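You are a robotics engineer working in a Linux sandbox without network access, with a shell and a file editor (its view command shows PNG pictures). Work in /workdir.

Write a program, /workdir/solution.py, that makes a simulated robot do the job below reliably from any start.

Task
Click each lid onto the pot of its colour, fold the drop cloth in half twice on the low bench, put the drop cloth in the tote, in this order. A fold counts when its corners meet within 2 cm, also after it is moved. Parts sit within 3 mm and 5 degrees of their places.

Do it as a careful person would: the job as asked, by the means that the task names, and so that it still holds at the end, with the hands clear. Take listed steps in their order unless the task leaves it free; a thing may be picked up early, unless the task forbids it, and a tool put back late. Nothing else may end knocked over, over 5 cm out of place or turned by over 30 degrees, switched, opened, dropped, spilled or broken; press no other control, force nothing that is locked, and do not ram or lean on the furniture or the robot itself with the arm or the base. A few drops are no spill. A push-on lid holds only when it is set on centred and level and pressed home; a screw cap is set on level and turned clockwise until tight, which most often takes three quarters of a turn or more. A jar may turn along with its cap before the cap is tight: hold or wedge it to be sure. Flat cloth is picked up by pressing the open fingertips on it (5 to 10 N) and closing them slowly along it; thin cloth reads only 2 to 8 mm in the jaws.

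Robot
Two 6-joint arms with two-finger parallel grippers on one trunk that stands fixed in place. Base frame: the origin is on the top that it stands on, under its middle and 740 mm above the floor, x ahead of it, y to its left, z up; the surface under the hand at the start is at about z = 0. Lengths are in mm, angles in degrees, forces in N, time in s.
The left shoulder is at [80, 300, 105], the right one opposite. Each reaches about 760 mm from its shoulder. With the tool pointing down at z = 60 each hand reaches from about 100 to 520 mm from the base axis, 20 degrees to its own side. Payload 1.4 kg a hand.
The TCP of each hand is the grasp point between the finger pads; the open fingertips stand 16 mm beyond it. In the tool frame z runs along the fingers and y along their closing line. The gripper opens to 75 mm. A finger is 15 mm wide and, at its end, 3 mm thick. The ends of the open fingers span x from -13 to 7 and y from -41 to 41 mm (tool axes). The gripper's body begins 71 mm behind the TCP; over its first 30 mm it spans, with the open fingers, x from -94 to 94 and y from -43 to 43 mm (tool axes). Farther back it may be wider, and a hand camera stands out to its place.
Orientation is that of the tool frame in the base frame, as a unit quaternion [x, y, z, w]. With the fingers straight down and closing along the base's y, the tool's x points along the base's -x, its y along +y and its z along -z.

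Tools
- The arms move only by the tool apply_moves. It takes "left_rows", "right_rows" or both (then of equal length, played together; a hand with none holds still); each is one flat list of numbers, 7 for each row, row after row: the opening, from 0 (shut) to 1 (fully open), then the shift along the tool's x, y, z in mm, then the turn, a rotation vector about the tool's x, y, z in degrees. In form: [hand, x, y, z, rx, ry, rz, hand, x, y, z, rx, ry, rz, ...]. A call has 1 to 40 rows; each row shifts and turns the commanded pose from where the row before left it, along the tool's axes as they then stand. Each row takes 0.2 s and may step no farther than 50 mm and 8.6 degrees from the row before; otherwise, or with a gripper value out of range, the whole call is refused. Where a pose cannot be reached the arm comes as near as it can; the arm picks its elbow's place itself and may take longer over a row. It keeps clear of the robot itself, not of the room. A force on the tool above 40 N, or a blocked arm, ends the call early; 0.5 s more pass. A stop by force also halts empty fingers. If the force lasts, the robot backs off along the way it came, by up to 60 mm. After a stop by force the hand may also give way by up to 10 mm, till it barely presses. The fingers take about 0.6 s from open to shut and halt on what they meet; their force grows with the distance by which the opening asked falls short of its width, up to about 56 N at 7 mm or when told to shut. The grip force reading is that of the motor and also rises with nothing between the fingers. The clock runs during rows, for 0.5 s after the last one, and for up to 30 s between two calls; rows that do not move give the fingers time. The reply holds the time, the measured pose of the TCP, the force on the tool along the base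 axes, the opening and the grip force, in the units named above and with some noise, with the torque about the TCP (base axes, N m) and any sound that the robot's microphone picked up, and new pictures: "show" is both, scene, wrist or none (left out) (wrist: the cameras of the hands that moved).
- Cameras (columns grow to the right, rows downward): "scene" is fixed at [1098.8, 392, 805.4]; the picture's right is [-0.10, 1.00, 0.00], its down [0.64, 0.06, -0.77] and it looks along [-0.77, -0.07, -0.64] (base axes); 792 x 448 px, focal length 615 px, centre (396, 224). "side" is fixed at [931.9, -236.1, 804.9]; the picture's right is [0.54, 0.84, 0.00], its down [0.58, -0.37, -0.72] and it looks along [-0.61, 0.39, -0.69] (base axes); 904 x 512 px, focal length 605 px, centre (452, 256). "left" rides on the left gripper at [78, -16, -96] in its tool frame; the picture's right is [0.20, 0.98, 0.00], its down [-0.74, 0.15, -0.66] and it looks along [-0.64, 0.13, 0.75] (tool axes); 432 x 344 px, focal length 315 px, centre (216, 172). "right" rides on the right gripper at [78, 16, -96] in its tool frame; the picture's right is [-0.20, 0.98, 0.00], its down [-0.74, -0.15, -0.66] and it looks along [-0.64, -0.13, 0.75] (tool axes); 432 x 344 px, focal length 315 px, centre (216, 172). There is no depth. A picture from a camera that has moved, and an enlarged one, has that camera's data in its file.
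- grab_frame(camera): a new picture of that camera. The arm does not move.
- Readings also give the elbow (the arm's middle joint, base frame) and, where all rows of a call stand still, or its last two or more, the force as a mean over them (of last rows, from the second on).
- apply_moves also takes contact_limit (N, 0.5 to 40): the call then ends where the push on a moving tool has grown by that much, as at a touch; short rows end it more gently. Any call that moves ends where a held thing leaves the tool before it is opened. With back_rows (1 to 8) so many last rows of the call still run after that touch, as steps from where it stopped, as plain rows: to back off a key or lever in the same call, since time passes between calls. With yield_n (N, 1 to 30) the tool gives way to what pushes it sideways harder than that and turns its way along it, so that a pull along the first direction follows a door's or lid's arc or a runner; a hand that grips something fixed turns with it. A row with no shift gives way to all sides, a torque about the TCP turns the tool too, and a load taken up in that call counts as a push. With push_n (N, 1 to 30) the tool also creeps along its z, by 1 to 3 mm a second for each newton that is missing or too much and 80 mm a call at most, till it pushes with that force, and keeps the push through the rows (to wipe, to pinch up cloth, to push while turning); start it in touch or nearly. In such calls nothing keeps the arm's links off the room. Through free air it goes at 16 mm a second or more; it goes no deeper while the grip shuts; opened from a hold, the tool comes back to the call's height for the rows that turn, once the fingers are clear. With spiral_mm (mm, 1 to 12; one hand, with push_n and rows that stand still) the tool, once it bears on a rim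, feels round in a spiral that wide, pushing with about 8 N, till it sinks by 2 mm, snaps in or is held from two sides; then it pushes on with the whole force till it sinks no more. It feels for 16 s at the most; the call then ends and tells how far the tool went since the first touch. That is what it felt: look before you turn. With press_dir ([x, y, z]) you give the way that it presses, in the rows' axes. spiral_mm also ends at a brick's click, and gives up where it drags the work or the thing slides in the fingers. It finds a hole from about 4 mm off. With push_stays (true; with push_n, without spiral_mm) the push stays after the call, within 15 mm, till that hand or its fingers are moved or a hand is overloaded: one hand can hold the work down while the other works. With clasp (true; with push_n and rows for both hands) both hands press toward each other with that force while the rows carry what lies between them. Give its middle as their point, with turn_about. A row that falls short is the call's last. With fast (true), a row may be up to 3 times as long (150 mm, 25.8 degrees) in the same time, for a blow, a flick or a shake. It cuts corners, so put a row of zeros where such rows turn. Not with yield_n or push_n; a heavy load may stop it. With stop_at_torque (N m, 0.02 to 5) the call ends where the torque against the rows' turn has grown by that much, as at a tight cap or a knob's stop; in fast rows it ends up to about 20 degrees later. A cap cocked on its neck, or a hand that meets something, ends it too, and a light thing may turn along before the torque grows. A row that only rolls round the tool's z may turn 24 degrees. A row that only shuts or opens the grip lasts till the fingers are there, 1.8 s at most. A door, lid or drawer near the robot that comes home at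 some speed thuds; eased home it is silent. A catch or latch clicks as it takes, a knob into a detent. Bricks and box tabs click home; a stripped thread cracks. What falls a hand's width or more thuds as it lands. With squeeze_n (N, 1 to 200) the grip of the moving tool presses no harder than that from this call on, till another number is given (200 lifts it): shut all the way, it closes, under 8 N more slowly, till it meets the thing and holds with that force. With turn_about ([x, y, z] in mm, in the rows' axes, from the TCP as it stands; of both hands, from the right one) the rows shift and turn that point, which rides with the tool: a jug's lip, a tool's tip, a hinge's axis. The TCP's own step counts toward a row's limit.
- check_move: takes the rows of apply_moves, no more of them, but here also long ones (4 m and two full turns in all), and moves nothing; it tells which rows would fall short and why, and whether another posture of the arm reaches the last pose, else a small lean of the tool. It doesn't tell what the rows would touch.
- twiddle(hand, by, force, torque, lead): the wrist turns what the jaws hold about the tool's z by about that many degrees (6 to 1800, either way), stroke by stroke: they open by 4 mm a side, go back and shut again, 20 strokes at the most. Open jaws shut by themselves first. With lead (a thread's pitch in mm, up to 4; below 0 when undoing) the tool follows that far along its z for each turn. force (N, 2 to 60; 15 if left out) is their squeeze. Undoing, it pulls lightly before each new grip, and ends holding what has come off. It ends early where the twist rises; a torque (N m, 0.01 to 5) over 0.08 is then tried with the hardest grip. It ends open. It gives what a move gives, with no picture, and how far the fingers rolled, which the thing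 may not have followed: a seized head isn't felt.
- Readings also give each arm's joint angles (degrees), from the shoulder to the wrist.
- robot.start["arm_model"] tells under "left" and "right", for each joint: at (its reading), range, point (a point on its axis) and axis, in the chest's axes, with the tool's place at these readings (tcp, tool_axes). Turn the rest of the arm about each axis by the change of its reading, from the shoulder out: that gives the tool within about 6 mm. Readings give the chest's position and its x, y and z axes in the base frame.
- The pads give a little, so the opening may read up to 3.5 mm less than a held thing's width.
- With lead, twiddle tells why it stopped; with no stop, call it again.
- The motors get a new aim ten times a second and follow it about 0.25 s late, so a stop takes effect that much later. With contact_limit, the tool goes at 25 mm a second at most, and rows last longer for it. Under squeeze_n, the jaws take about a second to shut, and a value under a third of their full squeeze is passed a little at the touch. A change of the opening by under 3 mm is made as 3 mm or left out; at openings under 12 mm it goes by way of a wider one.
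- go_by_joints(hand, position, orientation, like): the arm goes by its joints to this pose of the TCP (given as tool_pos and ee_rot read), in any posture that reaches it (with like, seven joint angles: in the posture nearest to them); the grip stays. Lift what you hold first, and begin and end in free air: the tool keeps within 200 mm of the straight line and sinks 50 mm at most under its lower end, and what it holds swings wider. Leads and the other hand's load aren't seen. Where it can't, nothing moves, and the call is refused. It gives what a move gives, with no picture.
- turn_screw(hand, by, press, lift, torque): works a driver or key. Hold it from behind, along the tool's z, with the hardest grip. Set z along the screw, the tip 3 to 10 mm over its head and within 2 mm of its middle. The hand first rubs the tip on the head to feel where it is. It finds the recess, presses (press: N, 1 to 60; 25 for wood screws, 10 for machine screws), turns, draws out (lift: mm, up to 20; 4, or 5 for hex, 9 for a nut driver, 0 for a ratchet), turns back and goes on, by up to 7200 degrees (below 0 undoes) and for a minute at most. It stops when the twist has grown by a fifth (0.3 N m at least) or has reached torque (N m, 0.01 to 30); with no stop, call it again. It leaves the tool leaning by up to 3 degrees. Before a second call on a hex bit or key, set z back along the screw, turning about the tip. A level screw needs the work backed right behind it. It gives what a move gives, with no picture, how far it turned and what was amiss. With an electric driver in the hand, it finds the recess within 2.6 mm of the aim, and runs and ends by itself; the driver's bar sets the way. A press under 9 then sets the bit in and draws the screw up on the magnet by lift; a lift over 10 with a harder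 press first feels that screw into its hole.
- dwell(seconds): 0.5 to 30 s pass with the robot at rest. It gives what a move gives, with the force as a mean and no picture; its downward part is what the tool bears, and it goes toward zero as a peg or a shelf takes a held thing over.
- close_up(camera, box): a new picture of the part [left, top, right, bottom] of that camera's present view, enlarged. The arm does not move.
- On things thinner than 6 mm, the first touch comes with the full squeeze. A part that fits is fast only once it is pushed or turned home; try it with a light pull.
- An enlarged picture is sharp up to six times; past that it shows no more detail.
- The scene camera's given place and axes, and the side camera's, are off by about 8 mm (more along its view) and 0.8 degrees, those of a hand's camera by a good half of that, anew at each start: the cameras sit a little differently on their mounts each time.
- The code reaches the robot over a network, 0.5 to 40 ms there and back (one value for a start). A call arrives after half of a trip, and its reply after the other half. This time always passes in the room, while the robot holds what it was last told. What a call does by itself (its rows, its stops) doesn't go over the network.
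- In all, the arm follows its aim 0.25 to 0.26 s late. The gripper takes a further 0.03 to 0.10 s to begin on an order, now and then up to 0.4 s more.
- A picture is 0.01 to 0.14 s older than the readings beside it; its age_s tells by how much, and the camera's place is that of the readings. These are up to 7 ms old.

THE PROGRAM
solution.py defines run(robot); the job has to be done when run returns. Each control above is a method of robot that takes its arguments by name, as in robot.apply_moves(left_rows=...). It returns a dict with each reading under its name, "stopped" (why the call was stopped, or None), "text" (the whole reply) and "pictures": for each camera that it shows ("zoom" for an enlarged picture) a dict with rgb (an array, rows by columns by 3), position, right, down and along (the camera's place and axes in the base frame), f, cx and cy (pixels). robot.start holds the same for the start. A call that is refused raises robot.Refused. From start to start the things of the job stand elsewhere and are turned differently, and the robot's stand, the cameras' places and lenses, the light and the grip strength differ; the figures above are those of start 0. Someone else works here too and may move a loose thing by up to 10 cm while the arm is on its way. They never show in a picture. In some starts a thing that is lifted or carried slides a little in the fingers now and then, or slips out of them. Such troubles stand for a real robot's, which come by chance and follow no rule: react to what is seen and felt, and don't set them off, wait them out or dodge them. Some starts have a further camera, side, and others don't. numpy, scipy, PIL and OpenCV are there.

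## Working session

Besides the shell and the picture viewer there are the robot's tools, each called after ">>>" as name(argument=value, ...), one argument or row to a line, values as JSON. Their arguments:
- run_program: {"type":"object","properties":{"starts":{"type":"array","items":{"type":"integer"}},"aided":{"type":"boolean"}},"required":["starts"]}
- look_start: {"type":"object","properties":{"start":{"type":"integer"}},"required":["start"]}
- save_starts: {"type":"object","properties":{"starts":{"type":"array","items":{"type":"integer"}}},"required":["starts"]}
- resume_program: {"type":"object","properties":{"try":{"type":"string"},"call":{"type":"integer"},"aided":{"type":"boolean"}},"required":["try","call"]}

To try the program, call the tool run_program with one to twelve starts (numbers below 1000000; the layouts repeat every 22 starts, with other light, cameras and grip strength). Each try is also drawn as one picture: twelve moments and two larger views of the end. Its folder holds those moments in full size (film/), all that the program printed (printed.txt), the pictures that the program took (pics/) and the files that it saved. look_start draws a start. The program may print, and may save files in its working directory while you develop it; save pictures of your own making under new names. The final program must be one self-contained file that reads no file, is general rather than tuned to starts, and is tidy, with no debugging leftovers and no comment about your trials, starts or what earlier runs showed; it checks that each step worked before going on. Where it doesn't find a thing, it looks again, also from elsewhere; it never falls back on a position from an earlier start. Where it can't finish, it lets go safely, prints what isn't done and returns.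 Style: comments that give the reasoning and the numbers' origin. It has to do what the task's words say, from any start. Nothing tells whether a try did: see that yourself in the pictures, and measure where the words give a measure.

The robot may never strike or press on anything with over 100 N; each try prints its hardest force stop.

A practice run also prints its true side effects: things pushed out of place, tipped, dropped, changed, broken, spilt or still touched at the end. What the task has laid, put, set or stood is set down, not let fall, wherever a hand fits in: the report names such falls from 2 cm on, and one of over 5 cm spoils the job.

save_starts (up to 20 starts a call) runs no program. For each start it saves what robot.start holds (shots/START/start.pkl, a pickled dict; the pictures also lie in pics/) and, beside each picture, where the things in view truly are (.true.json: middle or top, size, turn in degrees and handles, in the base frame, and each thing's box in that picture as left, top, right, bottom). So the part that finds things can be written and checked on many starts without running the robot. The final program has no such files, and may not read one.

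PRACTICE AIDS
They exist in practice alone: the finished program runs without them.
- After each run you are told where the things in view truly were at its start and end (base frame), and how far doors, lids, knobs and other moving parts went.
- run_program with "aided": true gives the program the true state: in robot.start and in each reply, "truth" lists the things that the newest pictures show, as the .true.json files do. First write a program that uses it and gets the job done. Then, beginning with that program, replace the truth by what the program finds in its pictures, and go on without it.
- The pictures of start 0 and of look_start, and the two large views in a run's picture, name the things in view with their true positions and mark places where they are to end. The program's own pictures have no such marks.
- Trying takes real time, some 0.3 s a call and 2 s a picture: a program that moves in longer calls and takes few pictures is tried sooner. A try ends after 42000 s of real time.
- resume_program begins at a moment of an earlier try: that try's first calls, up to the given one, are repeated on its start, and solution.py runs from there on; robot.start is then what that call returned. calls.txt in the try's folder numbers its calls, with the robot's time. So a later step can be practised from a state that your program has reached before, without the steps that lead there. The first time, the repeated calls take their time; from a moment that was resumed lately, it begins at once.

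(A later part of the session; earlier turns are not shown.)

View /workdir/view/a.png

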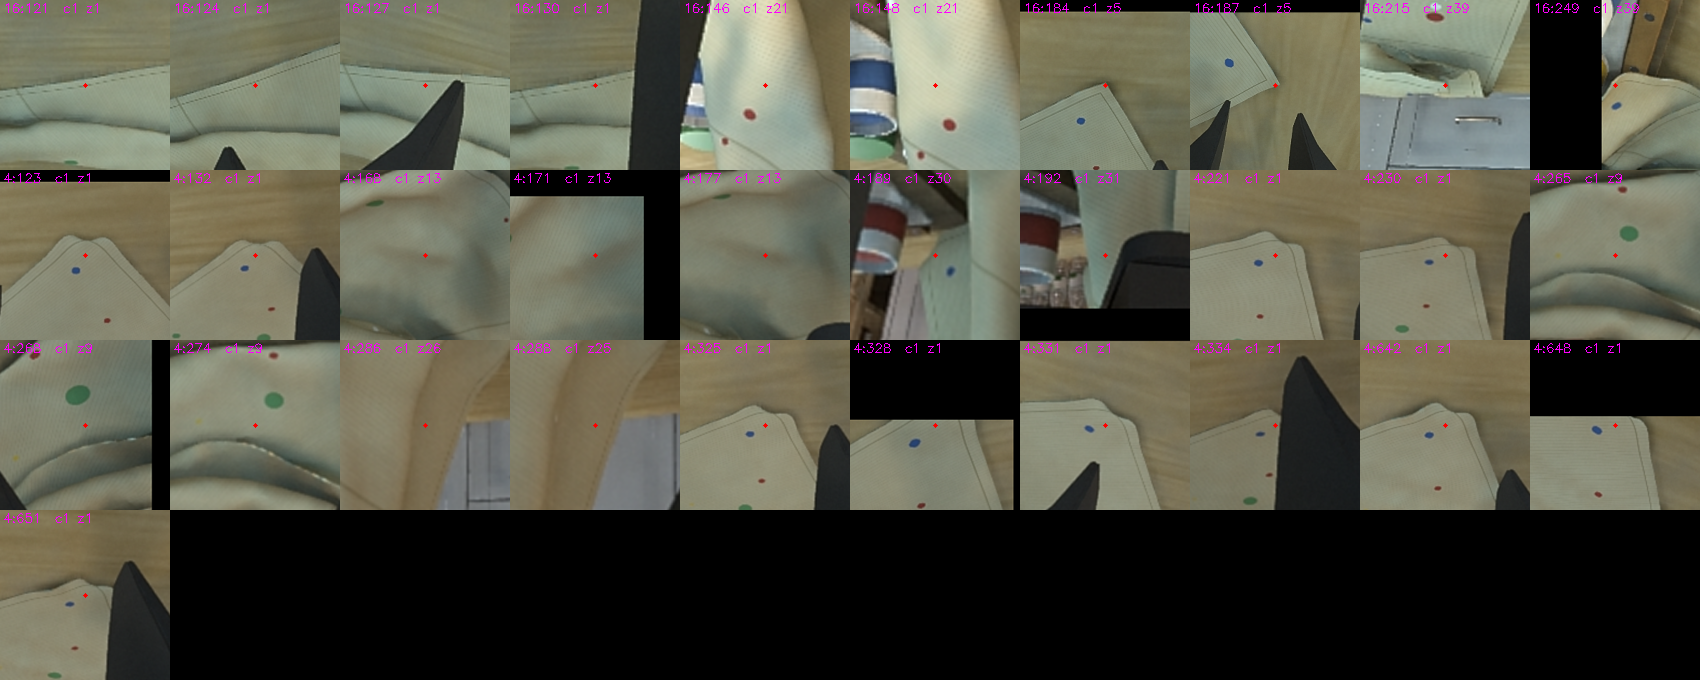

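```bash
cd /workdir && wc -l src/*.py && cat src/a_core.py src/b_motion.py
```

```text
   312 src/a_core.py
   271 src/b_motion.py
   382 src/c_sight.py
   389 src/d_survey.py
   248 src/e_lids.py
   222 src/f_hands.py
   217 src/g_chart.py
   518 src/h_spread.py
   427 src/i_fold.py
   105 src/j_stow.py
    35 src/z_run.py
  3126 total
import itertools
from contextlib import suppress
from functools import cached_property

import cv2
import numpy as np
from scipy.ndimage import binary_fill_holes, map_coordinates, maximum_filter1d
from scipy.spatial.transform import Rotation

# ----------------------------------------------------------------------------
# Geometry (mm and radians; base frame, the bench top is z = 0)
# ----------------------------------------------------------------------------

DEG = np.pi / 180
UP = np.array([0.0, 0.0, 1.0])
DOWN = np.diag([-1.0, 1.0, -1.0])  # tool axes: fingers down, closing along y


class Trouble(Exception):
    """A step has not worked; the text says why."""


def unit(v):
    v = np.asarray(v, float)
    return v / np.maximum(np.linalg.norm(v, axis=-1, keepdims=True), 1e-9)


def norm(v):
    return np.linalg.norm(v, axis=-1)


def turn(axis, angle):
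    """Rotation matrices about coordinate axis 0, 1 or 2."""
    angle = np.asarray(angle, float)
    i, j = (axis + 1) % 3, (axis + 2) % 3
    m = np.zeros(angle.shape + (3, 3))
    m[..., axis, axis] = 1
    m[..., i, i] = m[..., j, j] = np.cos(angle)
    m[..., j, i] = np.sin(angle)
    m[..., i, j] = -np.sin(angle)
    return m


def from_rotvec(v):
    return Rotation.from_rotvec(v).as_matrix()


def to_rotvec(m):
    return Rotation.from_matrix(m).as_rotvec()


def heading(v):
    v = np.asarray(v, float)
    return np.arctan2(v[..., 1], v[..., 0])


def along(angle):
    """Level unit vectors with these headings."""
    angle = np.asarray(angle, float)
    return np.stack([np.cos(angle), np.sin(angle), 0 * angle], -1)


def wrap(angle):
    return (angle + np.pi) % (2 * np.pi) - np.pi


def at_height(p, z):
    p = np.asarray(p, float)
    return np.stack([p[..., 0], p[..., 1], z + 0 * p[..., 0]], -1)


def tool_axes(yaw, lean=0.0, swing=0.0):
    """The hand turned by yaw about the vertical, its tips leant ahead about the
    closing line and swung sideways."""
    return turn(2, yaw) @ turn(1, -np.asarray(lean, float)) @ turn(0, swing) @ DOWN


def grid(*axes):
    return [a.ravel() for a in np.meshgrid(*axes, indexing="ij")]


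def box_corners(centre, half):
    signs = np.array(list(itertools.product((-1, 1), repeat=3)))
    return np.asarray(centre, float) + signs * half


class Unknown:
    """Numbers for the pictures to settle: what is expected, and how far off they may be."""

    def __init__(self, give, expected=0.0):
        self.give = np.array(give, float)
        self.expected = np.zeros(len(give)) + expected
        self.value = self.expected.copy()


class View:
    """A picture with its pinhole camera; axes has the rows right, down, along."""

    def __init__(self, picture):
        self.rgb = picture["rgb"]
        self.size = np.array(self.rgb.shape[1::-1])
        self.f = picture["f"]
        self.centre = np.array([picture["cx"], picture["cy"]]) - 0.5
        u, _, v = np.linalg.svd([picture["right"], picture["down"], picture["along"]])
        self.told = np.array(picture["position"], float), u @ v
        self.place, self.axes = self.told

    def pixel(self, points):
        q = (np.asarray(points, float) - self.place) @ self.axes.T
        return self.centre + self.f * q[..., :2] / np.maximum(q[..., 2:], 1.0)

    def ray(self, pixels):
        xy = (np.asarray(pixels, float) - self.centre) / self.f
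        return unit(np.concatenate([xy, np.ones_like(xy[..., :1])], -1) @ self.axes)

    def on_level(self, pixels, z):
        d = self.ray(pixels)
        return self.place + d * ((z - self.place[2]) / np.minimum(d[..., 2], -1e-3))[..., None]

    def shows(self, points, border=2):
        u = self.pixel(points)
        return np.all((u > border) & (u < self.size - 1 - border), -1)

    def sample(self, image, points):
        """The image's values at these places in the room, 0 outside the picture."""
        u = self.pixel(points)
        return map_coordinates(image, [u[..., 1], u[..., 0]], order=1)

    def mm_per_pixel(self, point):
        return norm(point - self.place) / self.f


# ----------------------------------------------------------------------------
# One arm: kinematics, the error of its readings, its bulk
# ----------------------------------------------------------------------------

# Link sizes from robot.start["arm_model"]. The six angles are base yaw, shoulder,
# elbow, wrist pitch, wrist swing and roll, all 0 with the upper arm upright and
# the fingers down.
SHOULDER_OUT, UPPER_ARM, FOREARM, WRIST_DROP = 20.0, 264.0, np.array([245.0, 0, 60]), 74.0
WRIST_TO_TCP = np.array([44.0, 0, 166.3])
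TIP = np.array([3.0, 0, 16])  # middle of the fingers' ends, tool axes
JAW = 75.0
# Joint springs in N mm per radian, from motor torque over lag when pressing.
STIFFNESS = np.array([80.0, 80, 80, 10, 10, 10]) * 1000
BACKLASH = 0.25 * DEG  # of the base joint, behind its encoder
USUAL_POSTURE = np.array([0, 22, -10, -12, 0, 0]) * DEG


class Arm:
    def __init__(self, name, reply):
        self.name = name
        self.side = 1 if name == "left" else -1
        yaw = sorted([148 * self.side, -173 * self.side])
        # The elbow is kept 19 degrees short of straight, where the arm is singular.
        self.low = np.array([yaw[0], -88, -57, -178, -88, -118]) * DEG
        self.high = np.array([yaw[1], 118, 85, -2, 88, 118]) * DEG
        # Found by the survey: joint offsets (6), their slopes over the angle (6), the shift (3)
        # and turn (3) of the camera on its mount, and the TCP's error in the usual posture (3).
        # That error is small however large the offsets are, so they shift the base against it.
        self.errors = Unknown(np.repeat([3 * DEG, 0.7 * DEG, 5, 0.5 * DEG, 5], [6, 6, 3, 3, 3]))
        self.lever = np.zeros((3, 6))
        self.lever = self.jacobian(USUAL_POSTURE, self.forward(USUAL_POSTURE)[0])
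        self.blur = 6.0  # how far the fingers may be from where its camera expects them
        self.local = np.zeros(6)  # what the latest close look adds to the error model
        self.slack = 0.0
        self.read(reply)
        self.aim = self.reading.copy()  # what the motors are told
        self.lead = np.zeros(6)  # the part of the aim that only overcomes friction
        self.grip = min(self.opening / JAW, 1.0)
        self.wish = DOWN  # the tool's axes while it carries cloth, as far as the joints allow
        self.hold = None  # how it holds the cloth
        self.dropped = self.base  # where it last let go of the cloth

    @property
    def drift(self):
        return self.errors.value[18:] - self.lever @ self.errors.value[:6]

    @property
    def base(self):
        return self.drift + [60, 300 * self.side, 105]

    def read(self, reply):
        place = reply[self.name + "_tool_pos"] + self.drift
        axes = Rotation.from_quat(reply[self.name + "_ee_rot"]).as_matrix()
        self.reading = self.inverse(place, axes, clip=True)
        self.opening = reply[self.name + "_opening"]
        self.squeeze = reply[self.name + "_gripper_force"]

    def chain(self, q):
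        """Points on the six joints and the TCP, the joints' axes, and the tool's axes."""
        q = np.asarray(q, float)
        r1 = turn(2, q[..., 0])
        r2 = r1 @ turn(1, q[..., 1])
        r3 = r2 @ turn(1, q[..., 2])
        r4 = r3 @ turn(1, q[..., 3])
        r5 = r4 @ turn(0, q[..., 4])
        tool = r5 @ turn(2, q[..., 5]) @ DOWN
        base = self.base
        shoulder = base + SHOULDER_OUT * r1[..., 0]
        elbow = shoulder + UPPER_ARM * r2[..., 2]
        pitch = elbow + r3 @ FOREARM
        wrist = pitch - WRIST_DROP * r4[..., 2]
        points = [base + 0 * wrist, shoulder, elbow, pitch, wrist, wrist,
                  wrist + tool @ WRIST_TO_TCP]
        axes = [r1[..., 2], r1[..., 1], r1[..., 1], r1[..., 1], r4[..., 0], r5[..., 2]]
        return np.stack(points, -2), np.stack(axes, -2), tool

    def forward(self, q):
        points, _, tool = self.chain(q)
        return points[..., 6, :], tool

    def inverse(self, place, tool, clip=False):
        """Joint angles, elbow up, for TCP poses; NaN where the arm is too short."""
        wrist = place - tool @ WRIST_TO_TCP - self.base
        yaw = heading(wrist)
        m = turn(2, -yaw) @ tool @ DOWN
        pitch = np.arctan2(m[..., 0, 2], m[..., 2, 2])
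        out = norm(wrist[..., :2]) - SHOULDER_OUT + WRIST_DROP * np.sin(pitch)
        up = wrist[..., 2] + WRIST_DROP * np.cos(pitch)
        fore = norm(FOREARM)
        cos = (out ** 2 + up ** 2 - UPPER_ARM ** 2 - fore ** 2) / (2 * UPPER_ARM * fore)
        bend = np.arccos(np.clip(cos, -1, 1))
        if not clip:
            bend = np.where(np.abs(cos) > 1, np.nan, bend)
        shoulder = np.arctan2(out, up) - np.arctan2(fore * np.sin(bend),
                                                    UPPER_ARM + fore * np.cos(bend))
        elbow = bend - np.arctan2(FOREARM[0], FOREARM[2])
        return np.stack([yaw, shoulder, elbow, pitch - shoulder - elbow,
                         np.arcsin(np.clip(-m[..., 1, 2], -1, 1)),
                         np.arctan2(m[..., 1, 0], m[..., 1, 1])], -1)

    def for_tip(self, tip, tool):
        return self.inverse(tip - tool @ TIP, tool)

    def true_angles(self, reading):
        offset, slope = self.errors.value[:12].reshape(2, 6)
        return reading + offset + slope * (reading - USUAL_POSTURE)

    def read_angles(self, q):
        offset, slope = self.errors.value[:12].reshape(2, 6)
        return (q - self.local - offset + slope * USUAL_POSTURE) / (1 + slope)

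    @property
    def q(self):
        """Where the links truly are."""
        return self.true_angles(self.reading) + self.local - [self.slack, 0, 0, 0, 0, 0]

    @property
    def pose(self):
        return self.forward(self.q)

    @property
    def tip(self):
        place, tool = self.pose
        return place + tool @ TIP

    def ends(self, margin):
        """The lowest and the highest true angles that leave the joints this margin."""
        return self.true_angles(self.low + margin), self.true_angles(self.high - margin)

    def room_in_joints(self, q):
        """The least angle to a joint's end; negative where q is out of reach."""
        reading = self.read_angles(q)
        room = np.minimum(reading - self.low, self.high - reading).min(-1)
        return np.where(np.isnan(room), -1.0, room)

    def friction(self, q):
        """How far each joint trails a slow aim. Measured by moving to and fro: the
        shoulder's share grows with the arm's reach, as its load does."""
        reach = norm((self.chain(q)[0][..., 3, :] - self.base)[..., :2])
        trail = np.zeros(np.shape(q)) + [0.2, 0, 0.8, 0.8, 0.9, 0.8]
        trail[..., 1] = np.clip(reach / 500 + 0.3, 0.5, 1.4)
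        return trail * DEG

    def jacobian(self, q, point):
        points, axes, _ = self.chain(q)
        return np.cross(axes, point - points[:6]).T

    def hand_bulk(self, opening):
        """Spheres (x, y, z, radius; tool axes) that fill fingers, body and camera."""
        spheres = [(78, -16 * self.side, -100, 17), (40, -8 * self.side, -110, 10),
                   (-44, 0, -105, 34), (-44, 0, -150, 34)]
        for sign in (-1, 1):
            # A finger is a wedge: (z, its two edges in x, its thickness).
            for z, back, front, thick in ((14.5, 0, 5, 3), (6, -6, 5, 5), (-4, -13, 4, 7),
                                          (-18, -23, 2, 11), (-35, -36, -2, 18),
                                          (-55, -62, -8, 26)):
                for x in (back, front):
                    spheres.append((x, sign * (opening + thick) / 2, z, thick / 2))
            spheres += [(x, sign * y, -80, 13) for x in (-80, -45, -10)
                        for y in (20, max(40, opening / 2 + 22))]
        return np.array(spheres, float)

    def bulk(self, q, opening=None):
        """Centres and radii of spheres that fill the arm; the links' come first."""
        points, axes, tool = self.chain(q)
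        shoulder, elbow, pitch, wrist = (points[..., i, :] for i in (1, 2, 3, 4))
        links = [shoulder + (elbow - shoulder) * t for t in (0, 0.25, 0.5, 0.75, 1)]
        links += [elbow + (pitch - elbow) * t for t in (0.25, 0.5, 0.75, 1)]
        links += [wrist, wrist + 50 * axes[..., 4, :]]
        hand = self.hand_bulk(self.grip * JAW if opening is None else opening)
        placed = points[..., 6:, :] + hand[:, :3] @ np.swapaxes(tool, -1, -2)
        radii = np.r_[50, 40, 40, 42, 52, 45, 42, 42, 48, 36, 36, hand[:, 3]]
        return np.concatenate([np.stack(links, -2), placed], -2), radii


LINK_SPHERES = 11
# The spheres of Arm.bulk in convex groups: links, the hand's body, then the two fingers.
ARM_PARTS = [np.r_[0:5], np.r_[4:9], np.r_[8:11], np.r_[9:11, 13:15, 27:33, 45:51],
             np.r_[11:13], np.r_[15:27], np.r_[33:45]]



# ----------------------------------------------------------------------------
# Moving the arms
# ----------------------------------------------------------------------------

ROW_SHIFT, ROW_TURN = 49.0, 8.4 * DEG  # just under what apply_moves allows


def joint_line(q0, q1):
    steps = int(np.abs(q1 - q0).max() / (1.5 * DEG)) + 2
    return np.linspace(q0, q1, steps)


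def pose_line(pose0, pose1, steps=None):
    """Places and tool axes on the straight way between two poses."""
    (p0, r0), (p1, r1) = pose0, pose1
    rotvec = to_rotvec(r0.T @ r1)
    steps = steps or int(max(norm(p1 - p0) / 5, norm(rotvec) / (1.5 * DEG))) + 2
    t = np.linspace(0, 1, steps)[:, None]
    return p0 + (p1 - p0) * t, r0 @ from_rotvec(rotvec * t)


def box_distance(points, centre, yaw, half):
    local = np.abs((points - centre) @ turn(2, yaw)) - half
    return norm(np.maximum(local, 0)) + np.minimum(local.max(-1), 0)


def post_distance(points, centre, radius, top):
    """Distance to an upright cylinder that stands on the bench."""
    out = norm(points[..., :2] - centre[:2]) - radius
    up = points[..., 2] - top
    return np.hypot(np.maximum(out, 0), np.maximum(up, 0)) + np.minimum(np.maximum(out, up), 0)


class Mover:
    """Plays paths of true joint angles, and knows what the arms may run into."""

    def __init__(self, robot):
        self.robot = robot
        self.reply = robot.start
        self.left, self.right = Arm("left", robot.start), Arm("right", robot.start)
        self.arms = (self.left, self.right)
        self.things = []  # each has a method distance(points)
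        self.sounds = ""
        self.stop = None  # why the last move was cut short

    def other(self, arm):
        return self.right if arm is self.left else self.left

    # -- clearance ------------------------------------------------------------

    def clearance(self, arm, q, opening=None, ignore=(), touch=0.0):
        """The arm's least gap to the things, the bench and the robot's fixed parts. The
        fingertips' gap to the bench counts as wider by touch."""
        q = np.nan_to_num(q)
        centres, radii = arm.bulk(q, opening)
        gap = centres[..., 2] + touch * (radii < 6)
        for thing in self.things:
            if thing not in ignore:
                gap = np.minimum(gap, thing.distance(centres))
        # The trunk is a post on a foot. A higher bench with bottles stands behind it. The
        # radii include the 25 mm or so by which check_move keeps off the robot's own parts.
        origin = np.zeros(3)
        gap = np.minimum(gap, post_distance(centres, origin, 85, 115))
        gap = np.minimum(gap, post_distance(centres, origin, 50, 1500))
        gap = np.minimum(gap, centres[..., 0] + 140)
        gap = np.minimum(gap, post_distance(centres, self.other(arm).base, 75, 170))
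        own = post_distance(centres[..., LINK_SPHERES:, :], arm.base, 78, 170)
        upper = norm(centres[..., LINK_SPHERES:, None, :] - centres[..., None, 1:4, :])
        own = np.minimum(own, upper.min(-1) - 62)
        # The two spheres at the shoulder never leave the arm's own foot.
        return np.minimum((gap - radii)[..., 2:].min(-1), (own - radii[LINK_SPHERES:]).min(-1))

    def gap_between(self, arm, q, q_other=None):
        """The least gap between this arm at q and the other one."""
        other = self.other(arm)
        a, ra = arm.bulk(np.nan_to_num(q))
        b, rb = other.bulk(other.q if q_other is None else np.nan_to_num(q_other))
        keep = (ra > 8) | (ra < 2)  # the fingers' middles add nothing here
        d = norm(a[..., keep, None, :] - b[..., None, keep, :]) - ra[keep, None] - rb[keep]
        return d.min((-1, -2)) - 30  # the robot refuses to bring its arms nearer

    def is_free(self, arm, q, gap=15.0, **options):
        q = np.asarray(q)
        free = np.atleast_1d(arm.room_in_joints(q) > 2.5 * DEG)
        q = np.atleast_2d(q)
        if free.any():
            free[free] = self.clearance(arm, q[free], **options) > gap
        if free.any():
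            free[free] = self.gap_between(arm, q[free]) > 15
        return free

    # -- playing rows ---------------------------------------------------------

    def send(self, aims, grips=None, **options):
        """Takes each arm's aims, one a row. False if the robot stopped on the way."""
        count = len(next(iter(aims.values())))
        poses = {arm: arm.forward(np.vstack([arm.aim, aims[arm]])) for arm in aims}
        rows = {arm: [] for arm in aims}
        stride = 3 if options.get("fast") else 1
        for k in range(count):
            steps = {arm: (p[k + 1] - p[k], to_rotvec(r[k].T @ r[k + 1]))
                     for arm, (p, r) in poses.items()}
            parts = int(max(max(norm(shift) / ROW_SHIFT, norm(rotvec) / ROW_TURN)
                            for shift, rotvec in steps.values()) / stride) + 1
            for arm, (shift, rotvec) in steps.items():
                if grips and arm in grips:
                    arm.grip = float(np.clip(grips[arm][k], 0, 1))
                for i in range(parts):
                    axes = poses[arm][1][k] @ from_rotvec(rotvec * i / parts)
                    rows[arm].append([arm.grip, *(shift @ axes / parts), *(rotvec / parts / DEG)])
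        for first in range(0, len(next(iter(rows.values()))), 40):
            try:
                self.take(self.robot.apply_moves(**options, **{
                    arm.name + "_rows": np.round(rows[arm][first:first + 40], 4).ravel().tolist()
                    for arm in rows}))
                short = "out of reach" in self.reply["text"]
                self.stop = self.reply["stopped"] or ("out of reach" if short else None)
            except self.robot.Refused as refusal:
                self.stop = str(refusal)
                note('refused', refusal)
            if self.stop:
                for arm in aims:
                    self.reset_aim(arm)
                return False
        for arm in aims:
            arm.aim = np.array(aims[arm][-1])
        return True

    def reset_aim(self, arm):
        """After a stop the robot's own aim is unknown. Going to where the hand is sets it."""
        try:
            self.take(self.robot.go_by_joints(
                hand=arm.name, position=self.reply[arm.name + "_tool_pos"],
                orientation=self.reply[arm.name + "_ee_rot"]))
        except self.robot.Refused:
            pass
        arm.aim, arm.lead = arm.reading.copy(), np.zeros(6)

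    def take(self, reply):
        self.reply = reply
        self.sounds += " ".join(line for line in reply["text"].split("\n") if "heard" in line)
        for arm in self.arms:
            arm.read(reply)

    def follow(self, paths, speed=180.0, rest=0, ease=(2, 3)):
        """Plays paths of true joint angles (of equal length) together, at this speed of
        the TCP in mm/s, easing in and out over so many rows. Each joint's aim leads by its
        friction."""
        cost = 0
        for arm, path in paths.items():
            if arm.room_in_joints(path).min() < min(arm.room_in_joints(arm.q), 0) - 0.5 * DEG:
                raise Trouble(f"the {arm.name} arm cannot reach")
            place, tool = arm.forward(path)
            angle = norm(to_rotvec(np.swapaxes(tool[:-1], 1, 2) @ tool[1:]))
            angle = np.maximum(angle, np.abs(np.diff(path, axis=0)).max(1) / 1.5)
            cost = np.maximum(cost, np.maximum(norm(np.diff(place, axis=0)) / (0.2 * speed),
                                               angle / (DEG * np.clip(speed / 25, 3, 7.5))))
        cost = np.r_[0, np.cumsum(cost + 1e-9)]
        rows = np.arange(1, int(cost[-1] + sum(ease) / 2) + 1)
        pace = np.minimum(1, np.minimum(rows / ease[0], rows[::-1] / ease[1]))
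        marks = np.cumsum(pace) / pace.sum() * cost[-1]
        aims = {}
        for arm, path in paths.items():
            wanted = arm.read_angles(np.stack([np.interp(marks, cost, j) for j in path.T], 1))
            trail = arm.friction(wanted)
            trail[:, 0] += BACKLASH
            now = arm.reading - [arm.slack, 0, 0, 0, 0, 0]
            # What friction does not explain of the present lag is sag; it holds nearby.
            sag = np.clip(arm.aim - arm.reading - arm.lead, -1.5 * DEG, 1.5 * DEG)
            leads = []
            for step, most in zip(np.diff(np.vstack([now, wanted]), axis=0), trail):
                # The lead builds up over the first half degree of a joint's travel.
                arm.lead = np.clip(arm.lead + 4 * step, -most, most)
                arm.slack = np.clip(arm.slack + 4 * step[0], -BACKLASH, BACKLASH)
                leads.append(arm.lead)
            fade = np.exp(-norm(wanted - now) / (40 * DEG))[:, None]
            aims[arm] = np.clip(wanted + leads + sag * fade, arm.low, arm.high)
            aims[arm] = np.vstack([aims[arm]] + [aims[arm][-1]] * rest)
        return self.send(aims)

    def wait(self, arm, rows=2):
        return self.send({arm: [arm.aim] * rows})

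    def set_jaws(self, openings, rows=1):
        """Brings the jaws of these arms to these widths in so many rows."""
        grips = {arm: np.linspace(arm.grip, width / JAW, rows + 1)[1:]
                 for arm, width in openings.items()}
        return self.send({arm: [arm.aim] * rows for arm in openings}, grips)

    def straight(self, arm, place, tool=None, speed=120.0, rest=0):
        pose = arm.pose
        line = pose_line(pose, (place, pose[1] if tool is None else tool))
        return self.follow({arm: arm.inverse(*line)}, speed, rest)

    def nudge(self, arm, shift):
        """A small, exact shift of the fingertips by the three big joints. A joint that turns
        back must first wind its spring through the friction; that is done in parts, so that
        it does not overshoot."""
        step = np.linalg.solve(arm.jacobian(arm.q, arm.tip)[:, :3], shift)
        step[np.abs(step) < 0.04 * DEG] = 0
        way, most = np.sign(step), arm.friction(arm.q)[:3] + [BACKLASH, 0, 0]
        wound = way * arm.lead[:3] / most
        lead = np.where(way == 0, arm.lead[:3], way * most * np.clip(wound + 0.25, 0.25, 1))
        start, before = arm.aim, arm.reading
        aim = start + np.r_[0.9 * step + lead - arm.lead[:3], 0, 0, 0]
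        played = self.send({arm: [start + (aim - start) * t for t in (0.5, 0.85, 1, 1)]})
        moved = (arm.reading - before)[:3]
        slack = np.clip(arm.slack + moved[0], -BACKLASH, BACKLASH)
        moved[0] -= slack - arm.slack
        arm.slack = slack
        arm.lead[:3] = np.where(way * moved > 0.05 * DEG, way * most,
                                np.clip(lead + 0.9 * step, -most, most))
        return played

    def settle(self, arm, tip, tolerance=1.5, tries=4):
        for _ in range(tries):
            error = tip - arm.tip
            pushing = norm(self.reply[arm.name + "_force"]) > 12
            if norm(error) < tolerance or pushing or not self.nudge(arm, error):
                break

    def bear(self, arm, force, rest_aim, rows=3):
        """Winds the joints' springs so that the fingertips push with just this force. A
        plain shift of the soft arm into the work would also drag it sideways."""
        aim = rest_aim + arm.jacobian(arm.q, arm.tip).T @ force / STIFFNESS
        return self.send({arm: np.linspace(arm.aim, aim, rows + 1)[1:]})

    # -- free travel ----------------------------------------------------------

    def route(self, arm, goal):
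        """A clear path to the goal: the straight one in the joints, or over postures
        with the hand raised and drawn in."""
        start = arm.q

        def wide_enough(gaps, way):
            """25 mm, or near an end of the way as much as is there."""
            ends = np.minimum(gaps[0] + 0.1 * way, max(gaps[-1], 4) + 0.1 * (way[-1] - way))
            return np.all(gaps > np.minimum(25, ends - 4))

        def raised(q, shoulder, elbow):
            pitch = min(-8 * DEG, q[1:4].sum() - (shoulder + elbow) * DEG)
            return np.r_[q[0], shoulder * DEG, elbow * DEG, pitch, 0.5 * q[4], q[5]]

        def lifted(q, by):
            return q - np.array([0, by, by, -by / 2, 0, 0]) * DEG

        options = [[]]
        for by in (6, 12, 20):
            options += [[lifted((start + goal) / 2, by)], [lifted(start, by), lifted(goal, by)]]
        for posture in ((0, -15), (-20, 0), (-35, 15)):
            high = [raised(start, *posture), raised(goal, *posture)]
            options += [high, [lifted(start, 8), *high, lifted(goal, 8)]]
        for vias in options:
            stops = [start, *(np.clip(via, *arm.ends(6 * DEG)) for via in vias), goal]
            path = np.vstack([joint_line(a, b) for a, b in zip(stops, stops[1:])])
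            way = np.r_[0, np.cumsum(norm(np.diff(arm.forward(path)[0], axis=0)))]
            if (wide_enough(self.clearance(arm, path), way)
                    and wide_enough(self.gap_between(arm, path), way)):
                return path
        return None

    def travel(self, arm, goal, speed=240.0, rest=0):
        for _ in range(2):
            path = self.route(arm, goal)
            if path is None:
                raise Trouble(f"no clear way for the {arm.name} arm")
            if self.follow({arm: path}, speed, rest):
                return
        raise Trouble(f"the {arm.name} arm was stopped: {self.stop}")
```

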